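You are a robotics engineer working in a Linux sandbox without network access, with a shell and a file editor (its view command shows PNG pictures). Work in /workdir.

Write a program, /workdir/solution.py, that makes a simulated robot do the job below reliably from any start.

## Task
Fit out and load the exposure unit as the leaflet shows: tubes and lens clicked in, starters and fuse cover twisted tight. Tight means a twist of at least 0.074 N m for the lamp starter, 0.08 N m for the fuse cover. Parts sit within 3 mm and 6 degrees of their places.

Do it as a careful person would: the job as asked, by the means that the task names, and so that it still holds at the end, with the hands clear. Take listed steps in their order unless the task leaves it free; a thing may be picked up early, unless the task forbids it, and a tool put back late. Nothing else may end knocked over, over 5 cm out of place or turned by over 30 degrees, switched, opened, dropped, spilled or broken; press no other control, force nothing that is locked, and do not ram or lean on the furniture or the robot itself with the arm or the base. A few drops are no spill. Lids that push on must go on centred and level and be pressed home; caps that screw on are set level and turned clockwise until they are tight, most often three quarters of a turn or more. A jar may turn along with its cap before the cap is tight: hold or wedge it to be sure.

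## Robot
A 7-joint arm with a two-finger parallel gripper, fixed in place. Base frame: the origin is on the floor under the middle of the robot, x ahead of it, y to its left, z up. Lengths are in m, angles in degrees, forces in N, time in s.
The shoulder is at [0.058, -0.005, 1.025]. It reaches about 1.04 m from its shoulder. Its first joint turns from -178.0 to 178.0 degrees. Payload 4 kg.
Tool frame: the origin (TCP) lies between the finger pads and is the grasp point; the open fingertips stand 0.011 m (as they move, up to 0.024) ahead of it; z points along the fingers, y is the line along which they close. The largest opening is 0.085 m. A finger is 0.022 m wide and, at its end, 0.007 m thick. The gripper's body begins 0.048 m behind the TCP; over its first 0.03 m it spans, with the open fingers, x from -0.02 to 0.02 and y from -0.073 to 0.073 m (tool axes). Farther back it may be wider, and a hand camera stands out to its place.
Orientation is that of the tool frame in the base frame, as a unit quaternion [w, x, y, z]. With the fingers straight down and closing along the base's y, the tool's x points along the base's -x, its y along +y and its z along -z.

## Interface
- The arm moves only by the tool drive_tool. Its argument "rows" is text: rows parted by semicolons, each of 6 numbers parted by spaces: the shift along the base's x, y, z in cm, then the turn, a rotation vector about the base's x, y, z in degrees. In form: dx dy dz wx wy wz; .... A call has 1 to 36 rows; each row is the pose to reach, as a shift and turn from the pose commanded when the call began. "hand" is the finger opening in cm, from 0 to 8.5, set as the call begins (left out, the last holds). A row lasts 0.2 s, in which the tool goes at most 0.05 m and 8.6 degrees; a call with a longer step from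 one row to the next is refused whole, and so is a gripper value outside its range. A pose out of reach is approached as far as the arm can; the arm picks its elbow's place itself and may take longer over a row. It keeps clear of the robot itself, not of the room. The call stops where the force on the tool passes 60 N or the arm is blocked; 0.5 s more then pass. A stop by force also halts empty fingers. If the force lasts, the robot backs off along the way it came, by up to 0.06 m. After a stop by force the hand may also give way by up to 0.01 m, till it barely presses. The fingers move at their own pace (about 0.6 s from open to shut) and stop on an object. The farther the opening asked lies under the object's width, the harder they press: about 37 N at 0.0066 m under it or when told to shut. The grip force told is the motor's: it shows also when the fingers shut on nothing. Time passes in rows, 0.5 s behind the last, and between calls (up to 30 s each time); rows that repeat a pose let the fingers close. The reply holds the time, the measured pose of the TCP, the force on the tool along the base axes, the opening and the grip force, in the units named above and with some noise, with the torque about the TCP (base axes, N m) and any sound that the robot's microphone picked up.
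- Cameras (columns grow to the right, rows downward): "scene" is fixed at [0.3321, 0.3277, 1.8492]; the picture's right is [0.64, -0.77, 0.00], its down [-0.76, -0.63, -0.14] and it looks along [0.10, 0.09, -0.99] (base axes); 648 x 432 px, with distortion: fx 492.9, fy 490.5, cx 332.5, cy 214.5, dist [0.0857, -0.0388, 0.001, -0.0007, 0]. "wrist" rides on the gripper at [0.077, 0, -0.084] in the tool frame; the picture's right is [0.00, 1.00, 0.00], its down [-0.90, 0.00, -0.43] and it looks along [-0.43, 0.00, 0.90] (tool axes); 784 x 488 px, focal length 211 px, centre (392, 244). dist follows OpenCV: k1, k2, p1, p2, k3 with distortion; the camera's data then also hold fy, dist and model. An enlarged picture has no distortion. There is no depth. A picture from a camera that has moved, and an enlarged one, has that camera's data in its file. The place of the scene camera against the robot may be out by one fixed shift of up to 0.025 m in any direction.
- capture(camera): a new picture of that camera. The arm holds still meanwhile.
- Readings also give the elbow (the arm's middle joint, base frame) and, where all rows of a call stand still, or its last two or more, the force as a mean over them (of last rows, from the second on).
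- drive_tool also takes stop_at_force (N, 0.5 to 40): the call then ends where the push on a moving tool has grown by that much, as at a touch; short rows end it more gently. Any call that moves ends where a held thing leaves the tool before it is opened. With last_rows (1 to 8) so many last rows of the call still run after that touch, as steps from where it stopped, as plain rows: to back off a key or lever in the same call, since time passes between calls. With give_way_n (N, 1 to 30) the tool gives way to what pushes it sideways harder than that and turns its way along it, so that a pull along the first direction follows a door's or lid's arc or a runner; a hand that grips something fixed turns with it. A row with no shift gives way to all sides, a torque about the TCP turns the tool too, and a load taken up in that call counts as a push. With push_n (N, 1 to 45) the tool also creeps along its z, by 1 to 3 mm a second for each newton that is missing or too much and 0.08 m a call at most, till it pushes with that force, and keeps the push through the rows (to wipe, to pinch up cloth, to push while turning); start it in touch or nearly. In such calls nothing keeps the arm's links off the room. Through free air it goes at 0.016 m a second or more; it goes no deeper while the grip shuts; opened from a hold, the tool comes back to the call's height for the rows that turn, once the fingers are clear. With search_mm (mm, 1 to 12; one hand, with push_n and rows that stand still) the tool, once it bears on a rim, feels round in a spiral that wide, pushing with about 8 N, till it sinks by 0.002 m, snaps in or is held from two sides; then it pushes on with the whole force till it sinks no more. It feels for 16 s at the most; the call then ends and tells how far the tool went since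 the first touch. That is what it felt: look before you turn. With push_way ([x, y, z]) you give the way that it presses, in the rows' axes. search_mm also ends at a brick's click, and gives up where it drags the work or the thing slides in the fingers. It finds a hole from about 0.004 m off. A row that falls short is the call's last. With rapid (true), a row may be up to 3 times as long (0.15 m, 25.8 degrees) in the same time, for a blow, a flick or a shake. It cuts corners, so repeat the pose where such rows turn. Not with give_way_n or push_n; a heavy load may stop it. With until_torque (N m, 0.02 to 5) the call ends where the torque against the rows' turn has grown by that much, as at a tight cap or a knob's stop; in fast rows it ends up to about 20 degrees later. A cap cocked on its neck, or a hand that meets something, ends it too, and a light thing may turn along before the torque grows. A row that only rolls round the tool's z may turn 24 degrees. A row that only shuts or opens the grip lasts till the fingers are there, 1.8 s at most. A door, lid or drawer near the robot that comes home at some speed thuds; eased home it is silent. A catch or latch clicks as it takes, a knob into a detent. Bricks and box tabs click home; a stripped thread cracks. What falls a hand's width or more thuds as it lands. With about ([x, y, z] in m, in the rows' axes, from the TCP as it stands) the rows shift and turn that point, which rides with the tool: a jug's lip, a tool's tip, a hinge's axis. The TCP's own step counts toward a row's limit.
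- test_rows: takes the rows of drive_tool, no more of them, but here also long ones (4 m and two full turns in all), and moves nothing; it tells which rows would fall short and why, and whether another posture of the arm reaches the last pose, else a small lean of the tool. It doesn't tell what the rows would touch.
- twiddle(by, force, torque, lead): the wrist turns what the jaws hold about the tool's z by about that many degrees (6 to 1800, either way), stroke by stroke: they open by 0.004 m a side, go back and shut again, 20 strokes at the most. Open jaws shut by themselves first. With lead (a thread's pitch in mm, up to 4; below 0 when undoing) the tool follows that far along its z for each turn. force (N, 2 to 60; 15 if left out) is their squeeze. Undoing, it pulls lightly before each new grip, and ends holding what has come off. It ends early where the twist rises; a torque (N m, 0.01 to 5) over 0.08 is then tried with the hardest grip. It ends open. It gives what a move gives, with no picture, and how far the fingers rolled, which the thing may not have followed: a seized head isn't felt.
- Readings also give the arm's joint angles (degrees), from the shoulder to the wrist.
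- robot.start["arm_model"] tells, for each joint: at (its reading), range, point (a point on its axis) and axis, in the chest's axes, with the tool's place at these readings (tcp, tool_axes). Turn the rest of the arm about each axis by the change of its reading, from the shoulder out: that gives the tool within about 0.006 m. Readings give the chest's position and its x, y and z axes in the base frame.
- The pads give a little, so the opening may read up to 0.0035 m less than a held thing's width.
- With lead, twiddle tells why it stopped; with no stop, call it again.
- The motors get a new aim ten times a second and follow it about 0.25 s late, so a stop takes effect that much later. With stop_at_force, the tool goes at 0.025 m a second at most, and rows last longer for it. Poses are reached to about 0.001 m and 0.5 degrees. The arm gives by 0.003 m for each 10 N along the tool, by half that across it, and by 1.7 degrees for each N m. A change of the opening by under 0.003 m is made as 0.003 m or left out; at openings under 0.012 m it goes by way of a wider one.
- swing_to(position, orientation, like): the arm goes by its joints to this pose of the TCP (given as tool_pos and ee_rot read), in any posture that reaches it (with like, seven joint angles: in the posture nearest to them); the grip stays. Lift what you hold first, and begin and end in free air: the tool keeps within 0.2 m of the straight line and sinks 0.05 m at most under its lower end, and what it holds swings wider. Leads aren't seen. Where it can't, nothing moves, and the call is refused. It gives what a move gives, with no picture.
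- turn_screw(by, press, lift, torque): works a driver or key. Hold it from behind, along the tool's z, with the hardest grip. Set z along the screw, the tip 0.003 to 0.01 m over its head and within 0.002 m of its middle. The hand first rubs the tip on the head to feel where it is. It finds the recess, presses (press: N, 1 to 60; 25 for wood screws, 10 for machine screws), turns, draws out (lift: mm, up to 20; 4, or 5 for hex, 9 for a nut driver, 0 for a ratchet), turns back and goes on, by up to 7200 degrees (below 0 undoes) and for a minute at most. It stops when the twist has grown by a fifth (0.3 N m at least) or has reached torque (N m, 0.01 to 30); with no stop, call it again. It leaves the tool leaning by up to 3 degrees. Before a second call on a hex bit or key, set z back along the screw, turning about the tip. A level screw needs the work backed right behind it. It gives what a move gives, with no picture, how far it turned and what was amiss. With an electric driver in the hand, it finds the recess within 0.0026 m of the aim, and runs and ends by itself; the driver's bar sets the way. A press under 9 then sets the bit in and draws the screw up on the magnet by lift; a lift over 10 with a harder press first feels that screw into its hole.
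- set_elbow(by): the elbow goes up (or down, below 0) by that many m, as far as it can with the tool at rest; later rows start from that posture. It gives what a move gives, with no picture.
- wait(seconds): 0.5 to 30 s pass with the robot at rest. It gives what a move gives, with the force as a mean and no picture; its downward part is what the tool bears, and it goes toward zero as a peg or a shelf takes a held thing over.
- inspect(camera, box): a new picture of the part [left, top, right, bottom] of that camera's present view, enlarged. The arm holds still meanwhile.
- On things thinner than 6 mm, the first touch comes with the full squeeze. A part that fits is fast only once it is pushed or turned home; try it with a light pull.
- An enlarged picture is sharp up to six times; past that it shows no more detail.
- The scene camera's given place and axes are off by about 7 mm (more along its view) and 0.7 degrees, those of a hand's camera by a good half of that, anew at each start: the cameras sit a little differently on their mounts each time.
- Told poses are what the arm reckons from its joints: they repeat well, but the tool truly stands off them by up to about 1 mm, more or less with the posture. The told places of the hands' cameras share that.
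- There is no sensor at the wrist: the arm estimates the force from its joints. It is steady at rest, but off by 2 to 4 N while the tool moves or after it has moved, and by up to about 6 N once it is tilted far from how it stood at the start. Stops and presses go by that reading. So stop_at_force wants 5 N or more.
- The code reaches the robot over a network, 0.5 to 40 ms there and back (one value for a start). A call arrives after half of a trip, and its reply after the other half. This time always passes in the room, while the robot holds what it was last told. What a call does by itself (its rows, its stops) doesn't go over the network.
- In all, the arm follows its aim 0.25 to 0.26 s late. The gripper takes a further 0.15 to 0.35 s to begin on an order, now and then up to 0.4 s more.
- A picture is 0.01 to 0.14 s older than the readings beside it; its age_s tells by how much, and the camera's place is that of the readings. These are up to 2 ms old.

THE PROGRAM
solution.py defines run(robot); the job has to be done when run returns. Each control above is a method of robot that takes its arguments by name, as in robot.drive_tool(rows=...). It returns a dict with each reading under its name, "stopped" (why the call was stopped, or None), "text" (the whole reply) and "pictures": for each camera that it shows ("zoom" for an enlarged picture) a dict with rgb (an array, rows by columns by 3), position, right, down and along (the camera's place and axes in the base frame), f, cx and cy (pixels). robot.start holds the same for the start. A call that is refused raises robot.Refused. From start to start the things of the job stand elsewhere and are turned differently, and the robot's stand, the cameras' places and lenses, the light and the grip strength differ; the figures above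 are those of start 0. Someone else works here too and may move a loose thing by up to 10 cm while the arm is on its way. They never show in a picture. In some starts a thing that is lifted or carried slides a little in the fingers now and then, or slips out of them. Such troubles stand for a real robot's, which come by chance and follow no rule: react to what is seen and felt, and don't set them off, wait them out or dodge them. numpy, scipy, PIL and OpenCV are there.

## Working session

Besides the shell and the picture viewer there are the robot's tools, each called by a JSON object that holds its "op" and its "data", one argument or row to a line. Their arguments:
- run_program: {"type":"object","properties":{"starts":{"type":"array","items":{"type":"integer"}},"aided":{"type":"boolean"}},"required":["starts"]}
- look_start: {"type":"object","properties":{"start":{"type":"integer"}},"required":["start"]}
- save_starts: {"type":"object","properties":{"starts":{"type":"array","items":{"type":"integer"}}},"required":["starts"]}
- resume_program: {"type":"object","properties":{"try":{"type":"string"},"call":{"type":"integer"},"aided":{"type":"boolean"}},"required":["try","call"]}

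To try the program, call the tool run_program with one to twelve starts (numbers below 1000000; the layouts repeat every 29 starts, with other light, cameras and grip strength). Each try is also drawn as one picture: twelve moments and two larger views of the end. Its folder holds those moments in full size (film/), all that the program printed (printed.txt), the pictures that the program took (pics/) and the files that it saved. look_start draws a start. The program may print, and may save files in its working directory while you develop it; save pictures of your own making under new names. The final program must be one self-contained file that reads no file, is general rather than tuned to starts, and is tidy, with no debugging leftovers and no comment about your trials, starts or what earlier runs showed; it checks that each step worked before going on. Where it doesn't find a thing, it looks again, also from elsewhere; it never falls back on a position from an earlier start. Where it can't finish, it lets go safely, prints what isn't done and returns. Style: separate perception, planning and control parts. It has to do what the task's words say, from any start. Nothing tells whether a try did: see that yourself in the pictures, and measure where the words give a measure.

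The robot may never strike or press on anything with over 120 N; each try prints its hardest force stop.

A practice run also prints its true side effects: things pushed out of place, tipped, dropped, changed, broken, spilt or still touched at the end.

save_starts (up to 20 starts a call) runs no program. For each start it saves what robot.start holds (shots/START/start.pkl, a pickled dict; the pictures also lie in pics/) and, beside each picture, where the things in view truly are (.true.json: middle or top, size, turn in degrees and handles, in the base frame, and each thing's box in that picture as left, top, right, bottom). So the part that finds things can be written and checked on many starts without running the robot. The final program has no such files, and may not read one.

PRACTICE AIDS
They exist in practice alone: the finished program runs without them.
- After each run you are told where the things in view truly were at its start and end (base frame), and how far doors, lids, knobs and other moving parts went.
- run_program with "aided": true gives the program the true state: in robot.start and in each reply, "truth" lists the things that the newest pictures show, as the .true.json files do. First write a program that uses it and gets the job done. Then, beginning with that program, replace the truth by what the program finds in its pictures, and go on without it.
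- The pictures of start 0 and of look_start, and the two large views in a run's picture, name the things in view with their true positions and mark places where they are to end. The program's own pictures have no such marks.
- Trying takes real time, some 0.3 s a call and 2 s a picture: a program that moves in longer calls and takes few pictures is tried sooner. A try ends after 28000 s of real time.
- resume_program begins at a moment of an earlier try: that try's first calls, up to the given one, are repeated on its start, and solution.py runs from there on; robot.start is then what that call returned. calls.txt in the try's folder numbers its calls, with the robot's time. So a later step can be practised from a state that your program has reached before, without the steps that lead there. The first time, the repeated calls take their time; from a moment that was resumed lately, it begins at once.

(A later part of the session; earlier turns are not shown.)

```bash
cd /workdir; cat src/a_geometry.py src/b_models.py
```

```text
"""Fits out and loads the UV exposure unit.

Lengths are in mm and angles in degrees; poses are 4 x 4 matrices in the robot's base frame.
The file has five parts: geometry, models, perception, planning and control.
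"""
import contextlib
import copy
import re

import cv2
import numpy as np
from scipy.spatial.transform import Rotation

# =====================================================================================
# Geometry
# =====================================================================================

X, Y, Z = np.eye(3)


def shift(*vector):
    T = np.eye(4)
    T[:3, 3] = np.ravel(vector)
    return T


def spin(vector, about=(0, 0, 0)):
    """Turn by a rotation vector about a point."""
    T = np.eye(4)
    T[:3, :3] = Rotation.from_rotvec(np.radians(vector)).as_matrix()
    T[:3, 3] = about - T[:3, :3] @ about
    return T


def frame(x, y, z, origin):
    T = shift(origin)
    T[:3, :3] = Rotation.from_matrix(np.column_stack([x, y, z])).as_matrix()
    return T


def inverse(T):
    return np.linalg.inv(T)


def apply(T, points):
    return np.asarray(points) @ T[:3, :3].T + T[:3, 3]


def place(T):
    return T[:3, 3]


def dot(a, b):
    return np.einsum('...i,...i', a, b)


def length(vectors):
    return np.sqrt(dot(vectors, vectors))


def normed(vectors):
    return vectors / np.maximum(length(vectors), 1e-9)[..., None]


def heading(vector):
    return np.degrees(np.arctan2(vector[1], vector[0]))


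def angle(a, b):
    return np.degrees(np.arccos(np.clip(normed(a) @ normed(b), -1, 1)))


def wrapped(degrees, period=360):
    return (degrees + period / 2) % period - period / 2


def step_between(A, B):
    """Shift and rotation vector that lead from pose A to pose B."""
    turn = Rotation.from_matrix(B[:3, :3] @ A[:3, :3].T).as_rotvec()
    return np.r_[place(B) - place(A), np.degrees(turn)]


def stepped(T, step):
    return shift(step[:3]) @ spin(step[3:], place(T)) @ T


def aligning(a, b, about):
    """Shortest turn about a point that takes direction a to direction b."""
    return spin(normed(np.cross(a, b)) * angle(a, b), about)


def grid(*axes):
    return np.stack(np.meshgrid(*axes, indexing='ij'), -1).reshape(-1, len(axes))


def spaced(low, high, spacing):
    return np.linspace(low, high, int(np.ceil((high - low) / spacing - 1e-9)) + 1)


def ball(centre, radius):
    """Some points on a sphere."""
    return centre + radius * normed(grid(*[[-1, 0, 1]] * 3))


def inside(region, points):
    """Whether points lie within a range of x and one of y."""
    low, high = np.transpose(region)
    return ((points[..., :2] >= low) & (points[..., :2] <= high)).all(-1)


class Solid:
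    """A box or an upright cylinder, for collisions and for what hides what."""

    def __init__(self, pose, half, is_round=False):
        self.pose, self.half, self.is_round = pose, np.array(half, float), is_round

    @staticmethod
    def box(x, y, z):
        low, high = np.sort([x, y, z]).T
        return Solid(shift((low + high) / 2), (high - low) / 2)

    @staticmethod
    def post(radius, z, at=(0, 0)):
        return Solid(shift(*at, np.mean(z)), (radius, radius, (z[1] - z[0]) / 2), True)

    def moved(self, T):
        return Solid(T @ self.pose, self.half, self.is_round)

    def grown(self, margin):
        return Solid(self.pose, np.maximum(self.half + margin, 0.01), self.is_round)

    def local(self, points):
        return (points - place(self.pose)) @ self.pose[:3, :3]

    def distance(self, points):
        """Signed distance of points from the surface."""
        p = np.abs(self.local(points))
        x, y, z = p[..., 0] - self.half[0], p[..., 1] - self.half[1], p[..., 2] - self.half[2]
        if self.is_round:
            x, y = np.hypot(p[..., 0], p[..., 1]) - self.half[0], -1e3
        outside = np.sqrt(np.maximum(x, 0) ** 2 + np.maximum(y, 0) ** 2 + np.maximum(z, 0) ** 2)
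        return outside + np.minimum(np.maximum(np.maximum(x, y), z), 0)

    def shell(self, spacing):
        """Points spread over the surface."""
        if self.is_round:
            rim = spaced(0, 2 * np.pi, spacing / self.half[0])[1:]
            r, a, z = np.vstack([grid(self.half[:1], rim, spaced(-self.half[2], self.half[2], spacing)),
                                 grid(spaced(0, self.half[0], spacing)[:-1], rim[::2], self.half[2] * np.r_[-1, 1])]).T
            points = np.column_stack([r * np.cos(a), r * np.sin(a), z])
        else:
            points = grid(*(spaced(-h, h, spacing) for h in self.half))
            points = points[(np.abs(points) > self.half - 1e-6).any(1)]
        return apply(self.pose, points)


def moved(solids, T):
    return [solid.moved(T) for solid in solids]


def hidden(eye, points, solids):
    """Which of the points (one row each) have a solid between them and the eye."""
    if not (len(solids) and len(points)):
        return np.zeros(len(points), bool)
    poses, half = np.array([s.pose for s in solids]), np.array([s.half for s in solids])
    rays, centres = points - eye, poses[:, :3, 3] - eye
    distance = length(centres)
    near_ray = centres @ normed(rays).T > np.sqrt(np.maximum(distance ** 2 - length(half) ** 2, 0))[:, None]
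    which, ray = np.nonzero(near_ray | (distance < length(half))[:, None])
    start = -np.einsum('si,sij->sj', centres, poses[:, :3, :3])[which]
    way, half = np.einsum('ni,nij->nj', rays[ray], poses[which, :3, :3]) + 1e-9, half[which]
    ends = (-half - start) / way, (half - start) / way
    first, last = np.minimum(*ends).max(1), np.maximum(*ends).min(1)
    a, b = (way[:, :2] ** 2).sum(1), (way[:, :2] * start[:, :2]).sum(1)
    root = np.sqrt(np.maximum(b * b - a * ((start[:, :2] ** 2).sum(1) - half[:, 0] ** 2), 0))
    is_round = np.array([s.is_round for s in solids])[which]
    first = np.where(is_round, np.maximum(first, (-b - root) / a), first)
    last = np.where(is_round, np.minimum(last, (root - b) / a), last)
    return np.bincount(ray[(first < np.minimum(last - 1e-9, 1)) & (last > 0)], minlength=len(points)) > 0


def gap(points, solids):
    """Smallest distance between the points (last axis but one) and the solids."""
    result = np.full(points.shape[:-2], 1e3)
    for solid in solids:
        result = np.minimum(result, solid.distance(points).min(-1))
    return result


def sweep(profile, sides=48, at=(0, 0), stretch=(0, 0), spacing=2.0):
    """Samples a surface made by sweeping a profile round the z axis.

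    A profile row is (half width, z, paint of the band up to the next row); it runs up the outside.
    Four sides give a box, widened by stretch. Returns edge rows (point, tangent times length,
    the two face normals, whether it shows between two visible faces) and patches (point, normal,
    area, paint).
    """
    around = (np.arange(sides) - 0.5) * 2 * np.pi / sides
    corner = np.column_stack([np.cos(around), np.sin(around)]) / (np.cos(np.pi / 4) if sides == 4 else 1)
    rings = [np.column_stack([corner * (np.array(stretch) + row[0]) + at, np.full(sides, row[1])]) for row in profile]
    facing = np.column_stack([np.cos(around + np.pi / sides), np.sin(around + np.pi / sides)])
    normals = [normed(np.column_stack([facing * (b[1] - a[1]), np.full(sides, a[0] - b[0])]))
               for a, b in zip(profile, profile[1:])]
    edges, patches = [], []

    def add_edge(a, b, one, other, marked):
        count = max(1, round(length(b - a) / spacing))
        edges.extend(np.r_[a + (b - a) * (k + 0.5) / count, (b - a) / count, one, other, marked] for k in range(count))

    for k, normal in enumerate(normals):
        low, high = rings[k], rings[k + 1]
        low_next, high_next = np.roll(low, -1, 0), np.roll(high, -1, 0)
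        for i in range(sides):
            if k > 0:
                marked = profile[k][2] != profile[k - 1][2] or normal[i] @ normals[k - 1][i] < 0.5
                add_edge(low[i], low_next[i], normal[i], normals[k - 1][i], marked)
            for index, ring, ring_next in ((0, low, low_next), (-1, high, high_next)):
                if k == index % len(normals) and profile[index][0] > 0 and profile[index][2] != ANY:
                    add_edge(ring[i], ring_next[i], normal[i], normal[i], True)
            if abs(normal[i, 2]) < 0.9 and profile[k][2] != ANY:
                add_edge(low[i], high[i], normal[i], normal[i - 1], normal[i] @ normal[i - 1] < 0.5)
            rows = max(1, round(length(high[i] - low[i]) / spacing))
            for s in (np.arange(rows) + 0.5) / rows:
                a, b = low[i] + s * (high[i] - low[i]), low_next[i] + s * (high_next[i] - low_next[i])
                count = max(1, round(length(b - a) / spacing))
                area = length(b - a) / count * length(high[i] - low[i]) / rows
                patches.extend(np.r_[a + (b - a) * (j + 0.5) / count, normal[i], area, profile[k][2]]
                               for j in range(count))
    return np.array(edges), np.array(patches)


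class Shape:
    """How a rigid thing looks (swept surfaces) and the room that it takes (solids)."""

    def __init__(self, surfaces, solids):
        self.edges, patches = (np.vstack(rows) for rows in zip(*surfaces))
        self.solids, self.radius = solids, length(self.edges[:, :3]).max()
        self.cores = [solid.grown(-1.2) for solid in solids] if len(solids) > 1 else []
        self.levels = [(self.edges[:, :3] * self.edges[:, k:k + 3]).sum(1) for k in (6, 9)]
        patches = patches[patches[:, 7] != ANY]
        area = patches[:, 6].sum()
        self.patches = patches[np.random.default_rng(0).choice(len(patches), 500, p=patches[:, 6] / area)]
        self.patches[:, 6] = area / 500

    def squeezed(self, way, factor):
        """The shape as it looks when it is pressed together along a direction."""
        shape, S = copy.copy(self), np.eye(3) + (factor - 1) * np.outer(way, way)
        shape.edges = np.c_[self.edges[:, :3] @ S, self.edges[:, 3:6] @ S, self.edges[:, 6:]]
        shape.patches = np.c_[self.patches[:, :3] @ S, self.patches[:, 3:]]
        shape.cores = [solid.grown(solid.half * [1, 1, 0] * (factor - 1) * 1.2) for solid in self.cores]
        return shape

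    def outline(self, pose, eye):
        """Points and tangents of the edges that show from the eye."""
        eye, e = apply(inverse(pose), eye), self.edges
        one, other = (e[:, k:k + 3] @ eye > level for k, level in zip((6, 9), self.levels))
        e = e[(one != other) | (one & (e[:, 12] > 0))]
        e = e[~hidden(eye, e[:, :3], self.cores)]
        return apply(pose, e[:, :3]), e[:, 3:6] @ pose[:3, :3].T

    def skin(self, pose, eye):
        """Points, apparent areas and paints of the patches that show from the eye."""
        eye, p = apply(inverse(pose), eye), self.patches
        facing = (normed(eye - p[:, :3]) * p[:, 3:6]).sum(1)
        keep = facing > 0.15
        keep[keep] = ~hidden(eye, p[keep, :3], self.cores)
        return apply(pose, p[keep, :3]), (facing * p[:, 6])[keep], p[keep, 7].astype(int)


# =====================================================================================
# Models. The bench frame has its origin in the middle of the lamp well, level with the board's top;
# x runs toward the control panel and y toward the leaflet.
# =====================================================================================

ANY, CREAM, GREEN, VIOLET, RED, PINK, BROWN, WOOD, DARK, IRON, METAL, WHITE, CHINA, BLUE, PLY, BAIZE = range(16)

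# Each paint's log red/green, log blue/green and log brightness in white light, then their spreads.
PAINTS = np.array([[0, 0, 0, 1, 1, 2], [0.05, -0.135, 0.3, 0.035, 0.04, 0.4],
                   [-0.5, -0.41, -0.55, 0.2, 0.12, 0.45], [0.07, 0.25, 0.2, 0.05, 0.07, 0.5],
                   [1.1, -0.08, -0.4, 0.45, 0.16, 0.6], [0.8, 0.39, -0.25, 0.2, 0.13, 0.5],
                   [0.25, -0.22, -0.46, 0.05, 0.06, 0.35], [0.27, -0.43, -0.2, 0.08, 0.08, 0.5],
                   [0.02, -0.02, -0.7, 0.05, 0.07, 0.45], [-0.02, 0.05, -0.4, 0.04, 0.055, 0.45],
                   [0.05, -0.09, -0.1, 0.07, 0.11, 0.7], [0.01, -0.02, 0.35, 0.04, 0.055, 0.4],
                   [0.05, -0.1, 0.2, 0.05, 0.07, 0.45], [-0.1, 0.14, -0.6, 0.04, 0.05, 0.45],
                   [0.13, -0.22, 0, 0.035, 0.04, 0.6], [-0.11, -0.07, -0.1, 0.03, 0.035, 0.6]], np.float32)

SOCKETS = [(181, 75), (131, 75), (181, 25), (131, 25)]
POST, STUB, HOLDER = (136, -50), (185, -75), (-153.5, -120.4)
CLIP_ROWS = [60, -60, 20, -20]
TABLE, WELL, PANEL, PIN = -12, 7, 48, 7
BOARD_X, BOARD_Y = (-398.5, 501.5), (-210, 120)


def square_frame(outer, inner, z):
    return [Solid.box(*sides, z) for s in (-1, 1)
            for sides in [((-outer, outer), (s * inner, s * outer)), ((s * inner, s * outer), (-outer, outer))]]


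def unit_shape():
    body = sweep([(104, 2.5, BLUE), (104, PANEL, BLUE), (60, PANEL, ANY)], 4, (51, 0), (51, 0), 4)
    surfaces = [[rows[(rows[:, 0] > 108) | (rows[:, 2] < 40)] for rows in body],
                sweep([(104, PANEL, ANY), (104, 52, BLUE), (101.3, 54.4, BLUE), (100, 54.4, BLUE), (98.2, 52, BLUE),
                       (98.2, PANEL, BLUE), (90, PANEL, BLUE), (90, WELL, METAL), (0, WELL, METAL)], 4, spacing=4),
                sweep([(9, PANEL, DARK), (9, 72.2, DARK), (5.25, 72.2, DARK)], 32, POST),
                sweep([(5.5, PANEL, WHITE), (5.5, 55.2, WHITE), (0, 55.2, WHITE)], 24, STUB)]
    surfaces += [sweep([(15, PANEL, DARK), (15, 56.2, DARK), (11.25, 56.2, DARK)], 32, at) for at in SOCKETS]
    solids = square_frame(104, 90, (0, PANEL)) + square_frame(104, 98, (PANEL - 4, 54.4))
    solids += [Solid.box((100, 206), (-104, 104), (0, PANEL)), Solid.box((-95, 95), (-95, 95), (0, WELL)),
               Solid.post(9, (40, 72.2), POST), Solid.post(5.5, (40, 57), STUB)]
    solids += [Solid.post(15, (40, 56.2), at) for at in SOCKETS]
    solids += [Solid.box((side * 56, side * 77), (-73, 73), (0, 28)) for side in (-1, 1)]
    solids += [Solid.box((side * 69, side * 77), (-73, 73), (0, 36)) for side in (-1, 1)]
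    return Shape(surfaces, solids)


def board_shape():
    middle, half = np.mean([BOARD_X, BOARD_Y], 1), np.ptp([BOARD_X, BOARD_Y], axis=1) / 2
    surfaces = [sweep([(100, TABLE, PLY), (100, 0, PLY), (0, 0, PLY)], 4, middle, half - 100, 10),
                sweep([(11, 0, WOOD), (11, 14, WOOD), (5.7, 14, WOOD)], 32, HOLDER)]
    solids = [Solid.box(BOARD_X, BOARD_Y, (TABLE - 5, 0)), Solid.post(11, (-5, 14), HOLDER)]
    solids += [Solid.box((x - 4.5, x + 4.5), (y + side * 8, y + side * 14), (-5, 12))
               for x in (-88, 22, 82, 192) for y in (-140, -187) for side in (-1, 1)]
    solids += [Solid.box((x - 5, x + 5), (-73, 97), (-5, 7.7)) for x in (-344, -164)]
    return Shape(surfaces, solids)


UNIT, BOARD = unit_shape(), board_shape()
TABLE_TOP = Solid.box((-600, 900), (-265, 700), (-60, TABLE))
KEEP_OUT = [Solid(shift(65, 122, 0) @ spin(-29 * X) @ shift(0, 50, 150), (270, 50, 170)),
            Solid.box((620, 900), (-265, 700), (-60, 70))]


class Kind:
    """A sort of loose part. Its z axis points up when it is fitted; a tube's runs along the tube.

    keys: the paints that give it away. levels: the heights over the ground at which they show.
    perch: how far over the ground it rests.
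    """

    def __init__(self, name, count, keys, levels, profile, sides=48, extra=(), solids=None, perch=0.0):
        self.name, self.count, self.keys, self.levels, self.perch = name, count, keys, levels, perch
        self.square = sides == 4
        self.radius, self.half = max(row[0] for row in profile), -min(row[1] for row in profile)
        self.shape = Shape([sweep(profile, sides, spacing=4 if self.half > 20 or self.square else 1.5), *extra],
                           solids or [Solid.post(self.radius, (-self.half, self.half))])


def tray(outer, inner, half, floor):
    return square_frame(outer, inner, (-half, half)) + [Solid.box((-outer, outer), (-outer, outer), (-half, floor))]


TUBE = Kind('lamp tube', 4, [VIOLET], [14],
            [(0, -67.7, METAL), (7.9, -67.7, METAL), (7.9, -55.7, VIOLET), (7.9, 55.7, METAL), (7.9, 67.7, METAL),
             (0, 67.7, METAL)])
STARTER = Kind('lamp starter', 4, [GREEN, GREEN, CREAM], [14, 30],
               [(0, -17, CREAM), (9.5, -17, CREAM), (10.7, -15.7, CREAM), (10.7, 3.1, GREEN), (10.7, 9.9, CREAM),
                (10.7, 15.9, CREAM), (9.6, 17, CREAM), (0, 17, CREAM)])
FUSE = Kind('fuse', 1, [WHITE], [7, 22, 37],
            [(0, -19, WHITE), (4.2, -19, METAL), (5.1, -18, METAL), (5.1, -10.1, CHINA), (5.1, 10.1, METAL),
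             (5.1, 18, METAL), (4.2, 19, WHITE), (0, 19, WHITE)], 32)
LENS = Kind('pilot lens', 1, [RED], [14],
            [(0, -10, RED), (10.5, -10, RED), (10.5, 2, RED), (9, 7, RED), (0, 10, RED)])
COVER = Kind('fuse cover', 1, [DARK], [20],
             [(9.7, -15, DARK), (13.9, -15, DARK), (13.9, 13, ANY), (12.1, 15, DARK), (0, 15, DARK)], 12)
GLASS = Kind('glass top', 1, [WHITE], [25],
             [(83, -8.5, ANY), (97, -8.5, WHITE), (97, 8.5, WHITE), (83, 8.5, WHITE), (83, -7, WHITE)], 4,
             [sweep([(20, -5.5, DARK), (0, -5.5, DARK)], 32)], tray(97, 83, 8.5, -5.3), perch=7.7)
SCREEN = Kind('coated screen', 1, [PINK], [2],
              [(0, -13, WOOD), (80, -13, WOOD), (80, 13, WOOD), (62, 13, WOOD), (62, -10.5, PINK), (0, -10.5, PINK)], 4,
              solids=tray(80, 62, 13, -11))
PAD = Kind('pressure pad', 1, [BROWN], [28],
           [(0, -37, DARK), (58.7, -37, DARK), (58.7, -15.7, BROWN), (59, -9.2, BROWN), (0, -9.2, BROWN)], 4,
           [sweep([(PIN, -9.2, ANY), (PIN, -9, METAL), (PIN, 34.8, METAL), (0, 37.5, METAL)], 24)],
           [Solid.box((-59, 59), (-59, 59), (-37, -9.2)), Solid.post(PIN, (-20, 37))])
RING = Kind('ring weight', 2, [IRON], [14], [(7.85, -8, IRON), (26, -8, IRON), (26, 8, IRON), (7.85, 8, IRON)])
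KINDS = [GLASS, SCREEN, PAD, TUBE, RING, STARTER, LENS, COVER, FUSE]
REVERSIBLE = (TUBE, FUSE, RING)


def resting_turns(kind, askew):
    """The ways in which a part may lie about, as turns in the bench frame; with askew, also propped on something."""
    def round_about(tilts, count, span=360):
        return [spin(Z * a) @ spin(Y * tilt) for tilt in tilts for a in np.arange(count) * span / count]

    if kind.square:
        level, slopes = [spin(Z * a) for a in range(-45, 45, 5)], (5, 11, 20) if askew else (10,) * (kind is PAD)
        return level + [T @ spin(way * slope) for T in level[1::2] for way in (X, -X, Y, -Y) for slope in slopes]
    if kind is TUBE:
        return round_about([90], 45, 180)
    if kind is RING:
        return [np.eye(4)] + round_about([22], 8) + round_about([90], 8, 180)
    if kind is FUSE:
        return [np.eye(4)] + round_about([90], 12, 180) + round_about([68], 12)
    return round_about([0] if kind is LENS else [0, 180], 1) + round_about([90], 24) + round_about([65, 115], 12)


def ground(points, piled=()):
    """Height of the broad surface under points of the bench frame. piled: level solids that lie on the unit."""
    x, y = points[..., 0], points[..., 1]
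    on_board = (x > BOARD_X[0]) & (x < BOARD_X[1]) & (y > BOARD_Y[0]) & (y < BOARD_Y[1])
    on_unit = (np.abs(x - 51) < 155) & (np.abs(y) < 104)
    in_well = (np.abs(x) < 90) & (np.abs(y) < 90)
    height = np.where(in_well, WELL, np.where(on_unit, PANEL, np.where(on_board, 0.0, TABLE)))
    for solid in piled:
        is_over = solid.distance(points[on_unit] * [1, 1, 0] + Z * solid.pose[2, 3]) < 0
        height[on_unit] = np.maximum(height[on_unit], is_over * (solid.pose[2, 3] + solid.half[2]))
    return height


class Thing:
    """A part, where it is believed to be and, once it is fitted, its seat."""

    def __init__(self, kind, pose, score=1.0):
        self.kind, self.pose, self.score = kind, pose, score
        self.seat, self.hard_presses = None, 0

    @property
    def solids(self):
        return moved(self.kind.shape.solids, self.pose)


def finger_lead(opening):
    """How much farther the finger tips stand out than when the hand is wide open."""
    return np.sqrt(57.5 ** 2 - (37 - (85 - opening) / 2) ** 2) - 44


def link(a, b, half_width, half_thickness):
    """A bar in the hand's y-z plane from a to b."""
    a, b = np.r_[0, a], np.r_[0, b]
    along = normed(b - a)
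    return Solid(frame(X, np.cross(along, X), along, (a + b) / 2), (half_width, half_thickness, length(b - a) / 2))


def finger_solids(opening):
    half, lead, closure, solids = opening / 2, finger_lead(opening), 85 - opening, []
    for s in (-1, 1):
        solids += [Solid.box((-11, 11), (s * half, s * (half + 7)), (lead - 26.5, lead + 11)),
                   link((s * (half + 9), lead + 3), (s * (half + 13), lead - 28), 7, 4),
                   link((s * (half + 10), lead - 31), (s * (half + 31), lead - 38), 13.5, 8),
                   link((s * (half + 7), lead - 40), (s * 13, -78), 19.5, 6),
                   link((s * (half + 26), lead - 38), (s * (61 - closure * 0.1), -87 + closure * 0.26), 13.5, 6)]
    return solids


HAND_BODY = [Solid.box((-37.5, 37.5), (-43, 43), (-150, -65)), Solid.box((-14, 14), (-68, 68), (-96, -66)),
             Solid.box((-62, -35), (-30, 30), (-145, -98)), Solid.box((35, 80), (-46, 46), (-170, -135)),
             Solid.box((62, 102), (-23, 23), (-135, -76)), Solid.post(47, (-350, -150))]
```

```bash
cd /workdir; cat src/d_planning.py
```

```text
# =====================================================================================
# Planning
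# =====================================================================================

SHOULDER = np.array([60.0, 0, 1025])
UPPER_ARM, FOREARM, WRIST = 420.8, 314.3, 309.5
DOWN = spin(X * 180)
STAND_OFF, HOVER = 45, 14
TWIST_STEP, STEEPEST = 15, 62


class Seat:
    """Where a part belongs in the bench frame.

    depth: how far the part goes in. stroke: the last of that way, which takes a press or a twist.
    torque, turn: the twist that locks it. slack: the last of the way, which it may drop.
    play: how far off its middle it may be seen.
    """

    def __init__(self, kind, at, depth, stroke=0.0, torque=0.0, turn=0, slack=0, play=2.8):
        self.kind, self.pose = kind, shift(at) @ spin(Y * 90 * (kind is TUBE))
        self.depth, self.stroke, self.slack, self.play = depth, stroke, slack, play
        self.torque, self.turn = torque, turn
        self.clicks, self.pitch = stroke > 0 and not turn, stroke * 360 / max(turn, 1)
        self.is_stacked = kind.square or kind is RING

    def miss(self, bench, pose):
        """How far a part is from the seat; under 1 it is in it."""
        step = step_between(pose, nearest_likeness(self.kind, bench @ self.pose, pose))
        lean = np.clip(np.degrees(2.8 / self.kind.shape.radius), 1.3, 5.5)
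        return max(length(step[:2]) / self.play, abs(step[2]) / 3.5, length(step[3:]) / lean)

    def holds(self, bench, pose):
        """Whether a part rests in the seat, though it may not be pressed or turned home."""
        return self.miss(bench, pose) < 1 + self.stroke / 3.5


SEATS = [*(Seat(TUBE, (0, y, 26.5), 18, stroke=1) for y in CLIP_ROWS),
         *(Seat(STARTER, (*at, 65), 8.5, stroke=1, torque=0.074, turn=90) for at in SOCKETS),
         Seat(FUSE, (*POST, 67), 24.5, slack=5), Seat(LENS, (*STUB, 58), 9, stroke=2),
         Seat(COVER, (*POST, 78), 23, stroke=4, torque=0.08, turn=720),
         Seat(GLASS, (0, 0, 56.5), 7, slack=4), Seat(SCREEN, (0, 0, 64.2), 14, play=2.1),
         Seat(PAD, (0, 0, 91.2), 23, play=2.1),
         Seat(RING, (0, 0, 90), 46.5, play=3.5), Seat(RING, (0, 0, 106), 30.5, play=3.5)]


class World:
    """What is known of the bench and the things on it."""

    def __init__(self, bench):
        self.bench, self.things, self.forgotten, self.doubted, self.failed_picks = bench, [], [], [], []

    @property
    def fixtures(self):
        return moved(UNIT.solids + BOARD.solids[:2], self.bench)

    @property
    def canopy(self):
        """The room that any loose part may take, wherever it has been moved to."""
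        return Solid.box((-700, 800), (-300, 200), (-20, 72)).moved(self.bench)

    def shift_bench(self, bench):
        """Takes a new pose for the unit, and the fitted parts along with it."""
        for thing in self.things:
            if thing.seat:
                thing.pose = bench @ inverse(self.bench) @ thing.pose
        self.bench = bench

    def local(self, point):
        return apply(inverse(self.bench), point)

    def loose(self, kind=None):
        return [thing for thing in self.things if not thing.seat and kind in (None, thing.kind)]

    def empty_seats(self):
        return [seat for seat in SEATS if not any(thing.seat is seat for thing in self.things)]

    def stack(self):
        """The parts that have been laid on the unit, from the bottom up."""
        return [thing for seat in SEATS for thing in self.things if thing.seat is seat and seat.is_stacked]

    def load_on(self, tray):
        """The uppermost of the loose parts that lie on a tray, or None."""
        def underside(thing):
            return thing.pose[2, 3] - thing.kind.half

        loads = [other for other in self.loose() if tray.kind.square and underside(other) > underside(tray)
                 and length((place(other.pose) - place(tray.pose))[:2]) < tray.kind.radius - 10]
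        return max(loads, key=underside, default=None)

    def missing(self, kind):
        return kind.count - sum(thing.kind is kind for thing in self.things)

    def forget(self, thing, doubted=False):
        self.things.remove(thing)
        self.forgotten.append(thing)
        self.doubted += [thing] * doubted

    def phantoms(self, kind):
        """What was twice taken for such a part and was none at a close look."""
        doubted = [thing for thing in self.doubted if thing.kind is kind]
        return [a for a in doubted if sum(length(place(a.pose) - place(b.pose)) < 12 for b in doubted) > 1]

    def reluctance(self, tools):
        """For each tool pose, how often a pick from about there has ended in a setback."""
        return sum((length(tools[..., :3, 3] - place(failed)) < 8)
                   & ((tools * failed)[..., :3, :3].sum((-1, -2)) > 2.85) for failed in self.failed_picks)

    def others(self, thing):
        return [other for other in self.things if other is not thing]

    def parts(self, without=None):
        return [solid for thing in self.others(without) for solid in thing.solids]

    def blockers(self, without=None):
        return self.fixtures + self.parts(without)

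    def uprights(self, without=None):
        """All that stands up from the board and the table."""
        return self.parts(without) + moved(UNIT.solids + BOARD.solids[1:] + KEEP_OUT, self.bench)

    def obstacles(self, without=None):
        return self.uprights(without) + moved([BOARD.solids[0], TABLE_TOP], self.bench)

    def supposing(self, things):
        """The same bench with other things on it."""
        world = World(self.bench)
        world.things = things
        return world


def posture(tools):
    """The distance from shoulder to wrist and the seven joint angles, with the elbow up."""
    x, z = tools[..., :3, 0], tools[..., :3, 2]
    way = tools[..., :3, 3] - z * WRIST - SHOULDER
    span, along, side = length(way), normed(way), normed(np.cross(Z, way))
    bend = np.arccos(np.clip((span ** 2 + FOREARM ** 2 - UPPER_ARM ** 2) / (2 * span * FOREARM), -1, 1))[..., None]
    forearm = along * np.cos(bend) - np.cross(along, side) * np.sin(bend)
    upper_arm, hinge = normed(way - forearm * FOREARM), normed(np.cross(forearm, z))
    joints = [np.arctan2(way[..., 1], way[..., 0]), np.arctan2(dot(upper_arm, np.cross(side, Z)), upper_arm[..., 2]),
              0 * span, np.arccos(np.clip(dot(upper_arm, forearm), -1, 1)),
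              -np.arctan2(dot(z, side), dot(z, np.cross(side, forearm))), np.arccos(np.clip(dot(z, forearm), -1, 1)),
              np.arctan2(dot(x, hinge), dot(x, np.cross(z, hinge)))]
    return span, np.degrees(np.stack(joints, -1))


def tool_at(joints):
    """The tool's pose at seven joint angles."""
    tool = shift(SHOULDER) @ spin(Z * joints[0])
    for bend, roll, reach in zip(joints[1::2], joints[2::2], (UPPER_ARM, FOREARM, WRIST)):
        tool = tool @ spin(Y * bend) @ spin(-Z * roll) @ shift(Z * reach)
    return tool @ spin(Z * 180)


def way_to_plain_posture(joints):
    """Joint angles, in short hops, that lead to the elbow up and the tool hanging down; none has the wrist straight."""
    plain = np.r_[heading(place(tool_at(joints)) - SHOULDER), 10, 0, 85, 0, 85, 0]
    hops = np.linspace(joints, plain, int(np.abs(plain - joints).max() / 30) + 2)[1:]
    return hops[np.abs(hops[:, 5]) > 10]


def ramp(value, easy, limit):
    """A cost that is 0 up to the easy value, 1 at the limit and endless beyond it."""
    share = np.maximum((value - easy) / (limit - easy), 0)
    return np.where(share > 1, np.inf, share ** 2)


def strain(tools):
    span, joints = posture(tools)
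    swivel, bend, roll = np.abs(np.moveaxis(joints[..., 4:], -1, 0))
    return (ramp(span, 680, 727) + ramp(span, 350, 285) + ramp(swivel, 45, 100) + ramp(bend, 35, 15)
            + ramp(bend, 92, 110) + ramp(roll, 100, 150))


def tilt(tools):
    return np.degrees(np.arccos(np.clip(-tools[..., 2, 2], -1, 1)))


def hand_cloud(opening, closed=None):
    """Points on the hand; with the finger tips also where they stand when closed to the second opening."""
    sections = [(opening, back) for back in (0, 3, 7, 13, 20, 28, 38, 49, 62, 78)] + [(closed or opening, 0)]
    points = []
    for width, back in sections:
        wide = np.interp(back, [38, 49], [11, 19.5])
        thick = np.interp(back, [0, 7, 49, 78], [7, 12, 31, 31 + (85 - width) / 5])
        level = finger_lead(width) + 11 - back
        points.append(Solid.box((-wide, wide), (width / 2, width / 2 + thick), (level, level)).shell(6 + back / 12))
    points = np.vstack(points)
    return np.vstack([points, points * [1, -1, 1], BODY_CLOUD])


BODY_CLOUD = np.vstack([solid.shell(40 if solid.is_round else 18) for solid in HAND_BODY])


def clearances(cloud, tools, solids, enough=10.0):
    """For each tool pose and solid, the room between them; the hand's body counts as a little bigger than it is."""
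    points = (cloud @ tools[:, :3, :3].transpose(0, 2, 1) + tools[:, None, :3, 3]).reshape(-1, 3)
    allowance = np.clip(-0.06 * cloud[:, 2], 0, 6)
    room = np.full((len(tools), len(solids)), enough)
    extents = [np.abs(solid.pose[:3, :3]) @ solid.half + enough + 6 for solid in solids]
    for k, (solid, extent) in enumerate(zip(solids, extents)):
        near = np.flatnonzero(points[:, 2] < solid.pose[2, 3] + extent[2])
        for axis in (0, 1):
            near = near[np.abs(points[near, axis] - solid.pose[axis, 3]) < extent[axis]]
        np.minimum.at(room[:, k], near // len(cloud), solid.distance(points[near]) - allowance[near % len(cloud)])
    return room


def awkwardness(cloud, tools, obstacles, steepest=STEEPEST):
    """The cost of working at each of the tool poses: for lean, reach and nearness to things."""
    cost = 1.5 * ramp(tilt(tools), 0, steepest) + strain(tools)
    cost += np.maximum(strain(shift(40 * Z) @ tools), strain(tools @ shift(-STAND_OFF * Z)))
    flat, tools = cost.reshape(-1), tools.reshape(-1, 4, 4)
    for points in (cloud[cloud[:, 2] > cloud[:, 2].max() - 2], cloud):
        open_ones = np.flatnonzero(np.isfinite(flat))
        for batch in np.array_split(open_ones, len(open_ones) * len(points) // 200000 + 1):
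            room = clearances(points, tools[batch], obstacles)
            nearness = (points is cloud) * (2 / np.maximum(room, 0.8) - 0.2).sum(1)
            flat[batch] += np.where(room.min(1) < 0.8, np.inf, nearness)
    return cost


class Grips:
    """The ways to hold a kind of part: tool poses in the part's frame, with their costs.

    face: the points (x, z) that the pads may bear on. noses: how far down the part the pads may reach.
    bites: how far they may reach past the part's axis.
    """

    def __init__(self, width, face, noses, slants, bites=(), sides=(np.eye(4),), balance=None):
        self.width, tip = width, finger_lead(width) + 11
        face, tools, holds, offsets = np.insert(face, 1, 0, axis=1), [], [], []
        for slant in slants:
            sine, cosine = np.sin(np.radians(slant)), np.cos(np.radians(slant))
            for nose in noses:
                for bite in [11 * cosine + 5 * sine] + list(bites) * (slant >= 25):
                    tool = shift(11 * cosine - bite, 0, nose + 11 * sine) @ spin(Y * slant) @ DOWN @ shift(-tip * Z)
                    for side in sides:
                        flipped = side[2, 2] < 0
                        x, _, z = apply(inverse(tool), face * (-1 if flipped else 1)).T
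                        bearing = np.clip(np.min([11 - np.abs(x), tip - z, z - tip + 37], 0) / 2.5, 0, 1)
                        for roll in (0, 180):
                            tools.append(side @ tool @ spin(Z * roll))
                            holds.append(bearing.sum())
                            off_middle = 0 if balance is None else bearing @ face[:, balance] / max(bearing.sum(), 1)
                            offsets.append(side[2, 3] / 3 + off_middle + 14 * side[0, 0] * side[1, 0])
        holds = np.array(holds) / min(max(holds), 16 * len(set(face[:, 0])))
        costs = 2.5 * ramp(holds, 1, 0.2) + (np.array(offsets) / 6) ** 2
        self.tools, self.costs = np.array(tools)[np.isfinite(costs)], costs[np.isfinite(costs)]


def axis_line(low, high):
    return grid([0.0], np.arange(low, high + 0.5))


def bar_face(low, high):
    return grid(np.arange(-20, 21, 2.0), np.arange(low, high + 0.5))


ANY_SLANT, EITHER_END = [0, 8, 16, 24, 31, 38, 45, 52, 60, 75, 90], [np.eye(4), spin(Y * 180)]
GRIPS = {
    TUBE: Grips(15.8, axis_line(-50, 50), [-11], [90, 80, 70, 60], [6.3, 8.5], balance=2,
                sides=[shift(Z * along) for along in (0, -24, 24)]),
    STARTER: Grips(21.2, axis_line(-15, 15), [-11, -5, -1, 4], ANY_SLANT, [6, 8.5], EITHER_END),
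    FUSE: Grips(10.2, axis_line(-18, 18), [-11, -4, 2, 5, 8], ANY_SLANT, [3.4, 4.1]),
    LENS: Grips(21, axis_line(-10, 2), [-14, -8, -6.5, -4.5], ANY_SLANT, [6, 8.5], EITHER_END),
    COVER: Grips(27, axis_line(-14, 13), [-11, -6, -1], ANY_SLANT, [8.5, 11], EITHER_END),
    RING: Grips(52, axis_line(-8, 8), [-6, -4], ANY_SLANT[:-2]),
    PAD: Grips(14, axis_line(-6, 34), [4, 12], ANY_SLANT[:6], sides=[spin(Z * a) for a in range(0, 90, 15)]),
    GLASS: Grips(14, bar_face(-4, 8), [-3.5, -0.5], ANY_SLANT[:5], balance=0,
                 sides=[spin(Z * a) @ shift(90 * Y) @ spin(Z * b) for a in range(0, 360, 90) for b in (0, 180)]),
    SCREEN: Grips(18, bar_face(-9, 13), [-8, -2, 2.5], ANY_SLANT[:6], balance=0,
                  sides=[shift(71 * Y) @ spin(Z * b) for b in (0, 180)])}


def likenesses(kind, pose):
    """The poses in which a part looks and fits the same, in anticlockwise order about its axis."""
    if not kind.square:
        axis = pose[:3, 2]
        side = normed(np.cross(Z, axis)) if abs(axis[2]) < 0.999 else pose[:3, 1]
        pose = frame(np.cross(side, axis), side, axis, place(pose))
    step = 360 if kind is GLASS else 90 if kind.square else 7.5 if kind is TUBE else TWIST_STEP
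    return np.array([pose @ end @ spin(Z * a) for end in EITHER_END[:1 + (kind in REVERSIBLE)]
                     for a in np.arange(0, 360, step)])


def nearest_likeness(kind, pose, present):
    """The likeness of a pose that takes the least turn from the present one."""
    if kind.square:
        return min(likenesses(kind, pose), key=lambda each: length(step_between(present, each)[3:]))
    axis = pose[:3, 2] * (np.sign(pose[:3, 2] @ present[:3, 2]) if kind in REVERSIBLE else 1)
    return shift(place(pose) - place(present)) @ aligning(present[:3, 2], axis, place(present)) @ present


class Move:
    """One pick and place. start and goal are poses of the part, grip is the tool's pose in the part's frame."""

    def __init__(self, thing, start, grip, goal, seat, cost):
        self.thing, self.start, self.grip, self.goal, self.seat, self.cost = thing, start, grip, goal, seat, cost


class Planner:
    """Finds the next move for one thing; for one that is in the hand, with the grip that it has."""

    def __init__(self, world, thing, grip=None):
        self.world, self.thing, self.kind, self.at_least = world, thing, thing.kind, 0
        self.obstacles, grips = world.obstacles(thing), GRIPS[thing.kind]
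        self.cloud = hand_cloud(grips.width + 8, grips.width)
        if grip is not None:
            self.grips, self.costs, self.starts = grip[None], np.zeros(1), thing.pose[None]
            return
        starts = likenesses(self.kind, thing.pose)
        tools = starts @ grips.tools[:, None]
        costs = awkwardness(self.cloud, tools, self.obstacles) + grips.costs[:, None] + 1.5 * world.reluctance(tools)
        usable = np.isfinite(costs.min(1))
        self.grips, self.costs, self.starts = grips.tools[usable], costs.min(1)[usable], starts[costs.argmin(1)[usable]]

    def move_to(self, pose, seat=None):
        """The cheapest move to a pose, or None."""
        goals = likenesses(self.kind, pose)
        twisted = seat is not None and seat.torque > 0
        tools = shift(Z * (seat.slack if seat else 0)) @ goals @ self.grips[:, None]
        costs = awkwardness(self.cloud, tools, self.obstacles, 33 if twisted else STEEPEST)
        if twisted:
            ahead = np.maximum.accumulate([np.roll(costs, k, 1) for k in range(9)])
            costs = np.minimum(ahead[8], ahead[3] + 1.5)
        costs = costs + self.costs[:, None]
        if not np.isfinite(costs).any():
            return None
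        grip, goal = np.unravel_index(costs.argmin(), costs.shape)
        return Move(self.thing, self.starts[grip], self.grips[grip], goals[goal], seat, costs.min())

    def free_spots(self, count):
        """Roomy places on the board, within easy reach and not far from the thing."""
        size, world = self.kind.shape.radius, self.world
        xs, ys = (spaced(low + size + 20, high - size - 20, 12) for low, high in (BOARD_X, BOARD_Y))
        spots = apply(world.bench, grid(xs, ys, [0]))
        room = gap(spots[:, None] + Z * 14, world.uprights(self.thing)) - size
        cost = (2 * ramp(room, 70, 10) + length(spots - place(self.thing.pose)) / 300
                + ramp(np.abs(length((spots - SHOULDER)[:, :2]) - 560), 60, 200))
        cost[length(spots - place(self.thing.pose)) < self.at_least] = np.inf
        for _ in range(count):
            best = cost.argmin()
            if np.isfinite(cost[best]):
                yield spots[best]
            cost[length(spots - spots[best]) < 55] = np.inf

    def standing(self):
        """Moves that stand the thing upright on a free spot."""
        if self.kind is not TUBE:
            for spot in self.free_spots(4):
                yield self.move_to(shift(spot + Z * self.kind.half - place(self.world.bench)) @ self.world.bench)

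    def lying(self):
        """Moves that lay the thing on a free spot, with its top where a leaning hand can get at it."""
        reaching = spin(Y * -45) @ DOWN @ np.array([shift(-20 * Z) @ spin(Z * roll) for roll in (0, 180)])
        for spot in self.free_spots(0 if self.kind.square else 3):
            outward, along = heading(spot - SHOULDER), heading(self.world.bench[:3, 0])
            for turn in [along] if self.kind is TUBE else outward + np.array([115, 150, 210, 245]):
                pose = shift(spot + Z * self.kind.radius) @ spin(Z * turn) @ spin(Y * 90)
                move = self.move_to(pose)
                if move:
                    move.cost += min(awkwardness(self.cloud, pose @ reaching, self.world.uprights(self.thing)).min(), 6)
                    yield move

    def toward(self, seat):
        """The move into the seat or else, where that is awkward, one to where the thing can be gripped better."""
        upright = self.kind is TUBE or (abs if self.kind in REVERSIBLE else float)(self.thing.pose[2, 2]) > 0.85
        direct = self.move_to(self.world.bench @ seat.pose, seat)
        if direct and (upright or direct.cost < 6):
            return direct
        staged = cheapest(self.standing())
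        if staged:
            staged.cost += 3
        return cheapest([direct, staged]) or cheapest(self.lying())

    def aside(self, at_least=0):
        """A move to a free spot that is at least so far away."""
        self.at_least = at_least
        return cheapest(self.standing()) or cheapest(self.lying())

    def hindrance(self, seat):
        """A loose neighbour that can be moved and alone keeps the thing from being taken, or None."""
        world, centre = self.world, place(self.thing.pose)
        for other in sorted(world.loose(), key=lambda other: gap(centre[None], other.solids))[:4]:
            if other is not self.thing and Planner(world.supposing(world.others(other)), self.thing).toward(seat):
                if Planner(world, other).aside(90):
                    return other
        return None

    def way_out(self, seat):
        """The shortest level roll that takes a lying thing to where it can be gripped, or None."""
        world, pose = self.world, self.thing.pose
        shell = np.vstack([solid.grown(-1.5).shell(5) for solid in self.thing.solids])
        underside = place(pose)[None] - Z * self.kind.radius
        ways = [side * normed(np.cross(Z, pose[:3, 2])) for side in (1, -1) if abs(pose[2, 2]) < 0.15]
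        for distance in (7, 11, 16, 22, 30):
            ways = [way for way in ways if gap(shell + way * distance, self.obstacles) > 0
                    and gap(underside + way * (distance + 8), self.obstacles) < 2]
            for way in ways:
                rolled = Thing(self.kind, shift(way * distance) @ pose)
                if Planner(world.supposing(world.others(self.thing) + [rolled]), rolled).toward(seat):
                    return way * (distance + 2)
        return None

    def fingering(self, spot, ways, stroke):
        """The best pose, leant about one of the ways, for the shut fingers to bear on a spot and move on; or None."""
        tools = np.array([shift(spot) @ leaning(way * lean, heading(way * side))
                          @ shift(0, -6 * np.sign(lean) * side, -finger_lead(0) - 11)
                          for way in ways for lean in range(-40, 41, 10) for side in (1, -1)])
        costs = sum(awkwardness(hand_cloud(0), shift(stroke * share) @ tools, self.obstacles) for share in (0, 1))
        return tools[costs.argmin()] if np.isfinite(costs.min()) else None

    def rolling(self, roll):
        """Where the shut fingers bear on the lying thing and how they then move, to roll it that way; or None."""
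        way, top = normed(roll), place(self.thing.pose) + Z * self.kind.radius
        for behind in (7, 3, 0, -3):
            stroke = way * 2 * min(length(roll), behind + 7)
            tool = self.fingering(top - way * behind, [way], stroke)
            if tool is not None:
                return tool, stroke
        return None

    def pressing(self):
        """Where the shut fingers bear on top of the thing to press it down, or None."""
        top = place(self.thing.pose) + Z * (self.kind.radius if self.kind is TUBE else self.kind.half)
        return self.fingering(top, [(self.world.bench @ spin(Z * a))[:3, 0] for a in range(0, 180, 30)], -2 * Z)


def cheapest(moves):
    return min(filter(None, moves), key=lambda move: move.cost, default=None)


def widest_opening(tool, width, obstacles):
    """The finger opening for a grip: wide, as far as there is room."""
    for opening in np.minimum(width + np.array([24, 18, 13]), 85):
        if clearances(hand_cloud(opening), (tool @ shift(-2 * Z))[None], obstacles).min() > 2.5:
            return opening
    return width + 9


def twist_range(tool, axis_point, width, obstacles):
    """How far the hand can turn clockwise, and anticlockwise, about an upright axis."""
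    cloud, angles = hand_cloud(width + 8, width), np.arange(5, 305, 5)
    limits = []
    for way in (-1, 1):
        tools = np.array([spin(Z * way * a, axis_point) @ tool for a in angles])
        free = np.isfinite(strain(tools)) & (clearances(cloud, tools, obstacles).min(1) > 0.5)
        limits.append(5 * np.argmin(np.r_[free, False]))
    return limits


def twist(tool, axis_point, degrees, pitch):
    """Poses that turn the tool clockwise about an upright axis, going down with a thread's pitch."""
    angles = np.linspace(0, degrees, int(abs(degrees) / 7.5) + 2)[1:]
    return [shift(-Z * pitch * a / 360) @ spin(-Z * a, axis_point) @ tool for a in angles]


def leaning(lean, facing):
    """The tool pointing down with the camera toward a heading, then leant by a rotation vector."""
    return spin(lean) @ spin(Z * facing) @ DOWN


def attitude(tool, last_joint):
    """The lean and the heading of a tool pose; the heading counts whole turns as the last joint does."""
    lean = normed(np.cross(-Z, tool[:3, 2])) * tilt(tool)
    near = heading(place(tool) - tool[:3, 2] * WRIST - SHOULDER) + last_joint
    return lean, near + wrapped(heading((spin(-lean) @ tool)[:3, 0]) - near)


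def eased(tool):
    """The tool leant about its TCP until the wrist is neither too far from the shoulder nor too near."""
    for _ in range(40):
        span = posture(tool)[0]
        if 280 <= span <= 728:
            break
        tool = spin(normed(np.cross(place(tool) - SHOULDER, Z)) * np.sign(span - 500), place(tool)) @ tool
    return tool


def straight(start, goal, pace, swing=8.0):
    """Poses along the straight way, at most so many mm and degrees apart."""
    step = step_between(start, goal)
    count = int(max(length(step[:3]) / pace, length(step[3:]) / swing)) + 1
    return [stepped(start, step * k / count) for k in range(1, count + 1)]


def route(start, last_joint, goal, cloud, obstacles, pace):
    """Poses that lead up, across at the lowest safe height, and down."""
    ends = np.array([np.r_[place(tool), *lean, facing] for tool, (lean, facing) in
                     ((start, attitude(start, last_joint)), (goal, attitude(goal, posture(goal)[1][6])))])
    way = ends[1] - ends[0]
    count = int(max(length(way[:3]) / pace, (length(way[3:6]) + abs(way[6])) / 7.5)) + 1
    line = [shift(row[:3]) @ leaning(row[3:6], row[6]) for row in np.linspace(*ends, count + 1)]
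    for level in ends[:, 2].min() + np.arange(0, 400, 12):
        across = [eased(shift(Z * max(level - tool[2, 3], 0)) @ tool) for tool in line]
        dense = [pose for a, b in zip(across, across[1:]) for pose in straight(a, b, 14, 4)]
        if clearances(cloud, np.array(across[:1] + dense), obstacles, 11.0).min() > 10:
            break
    poses = straight(start, across[0], 20)
    poses += poses[-1:] + [pose for a, b in zip(across, across[1:]) for pose in straight(a, b, 45)]
    return poses + poses[-1:] + straight(across[-1], goal, 14)


def viewpoint(target, eye, mount, present, obstacles, cloud, facing=None):
    """A tool pose that brings the wrist camera near the given eye point, with the target well in view."""
    outward = heading(target - SHOULDER)
    leans = [lean for lean in grid(*[np.arange(-48, 49, 12)] * 2, [0]) if length(lean) < STEEPEST]
    facings = outward + np.arange(-135, 136, 22.5) if facing is None else facing + np.arange(-45, 46, 15)
    turns = np.array([spin(lean) for lean in leans])[:, None] @ np.array([leaning(0 * Z, f) for f in facings])
    inward = -spin(Z * outward)[:3, 0]
    offsets = np.array([inward * a + Z * b for a in (0, 30, 60, 100, 150, 220, -40, -90) for b in (0, 35, 70)])
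    tools = np.repeat(turns[None], len(offsets), 0)
    tools[..., :3, 3] = (eye + offsets)[:, None, None] - turns[..., :3, :3] @ place(mount)
    ray = np.einsum('o...ij,oi->o...j', tools[..., :3, :3], normed(target - eye - offsets))
    cost = (strain(tools) + 0.5 * ramp(tilt(tools), 0, STEEPEST) + (length(offsets) / 40)[:, None, None]
            + ramp(np.abs(ray[..., 0]), 0, 0.2) + ramp(np.abs(ray[..., 1]), 0, 0.6) + ramp(ray[..., 2], 0.7, 0.6))
    if facing is None:
        cost += 0.6 * (1 - tools[..., :3, 0] @ present[:3, 0])
    else:
        cost += ((facings - facing) / 20) ** 2
    tools = tools.reshape(-1, 4, 4)[np.argsort(cost, None)[:min(np.isfinite(cost).sum(), 600)]]
    for batch in np.array_split(tools, 20):
        clear = batch[clearances(cloud, batch, obstacles, 16.0).min(1) > 15]
        if len(clear):
            return clear[0]
    return None
```

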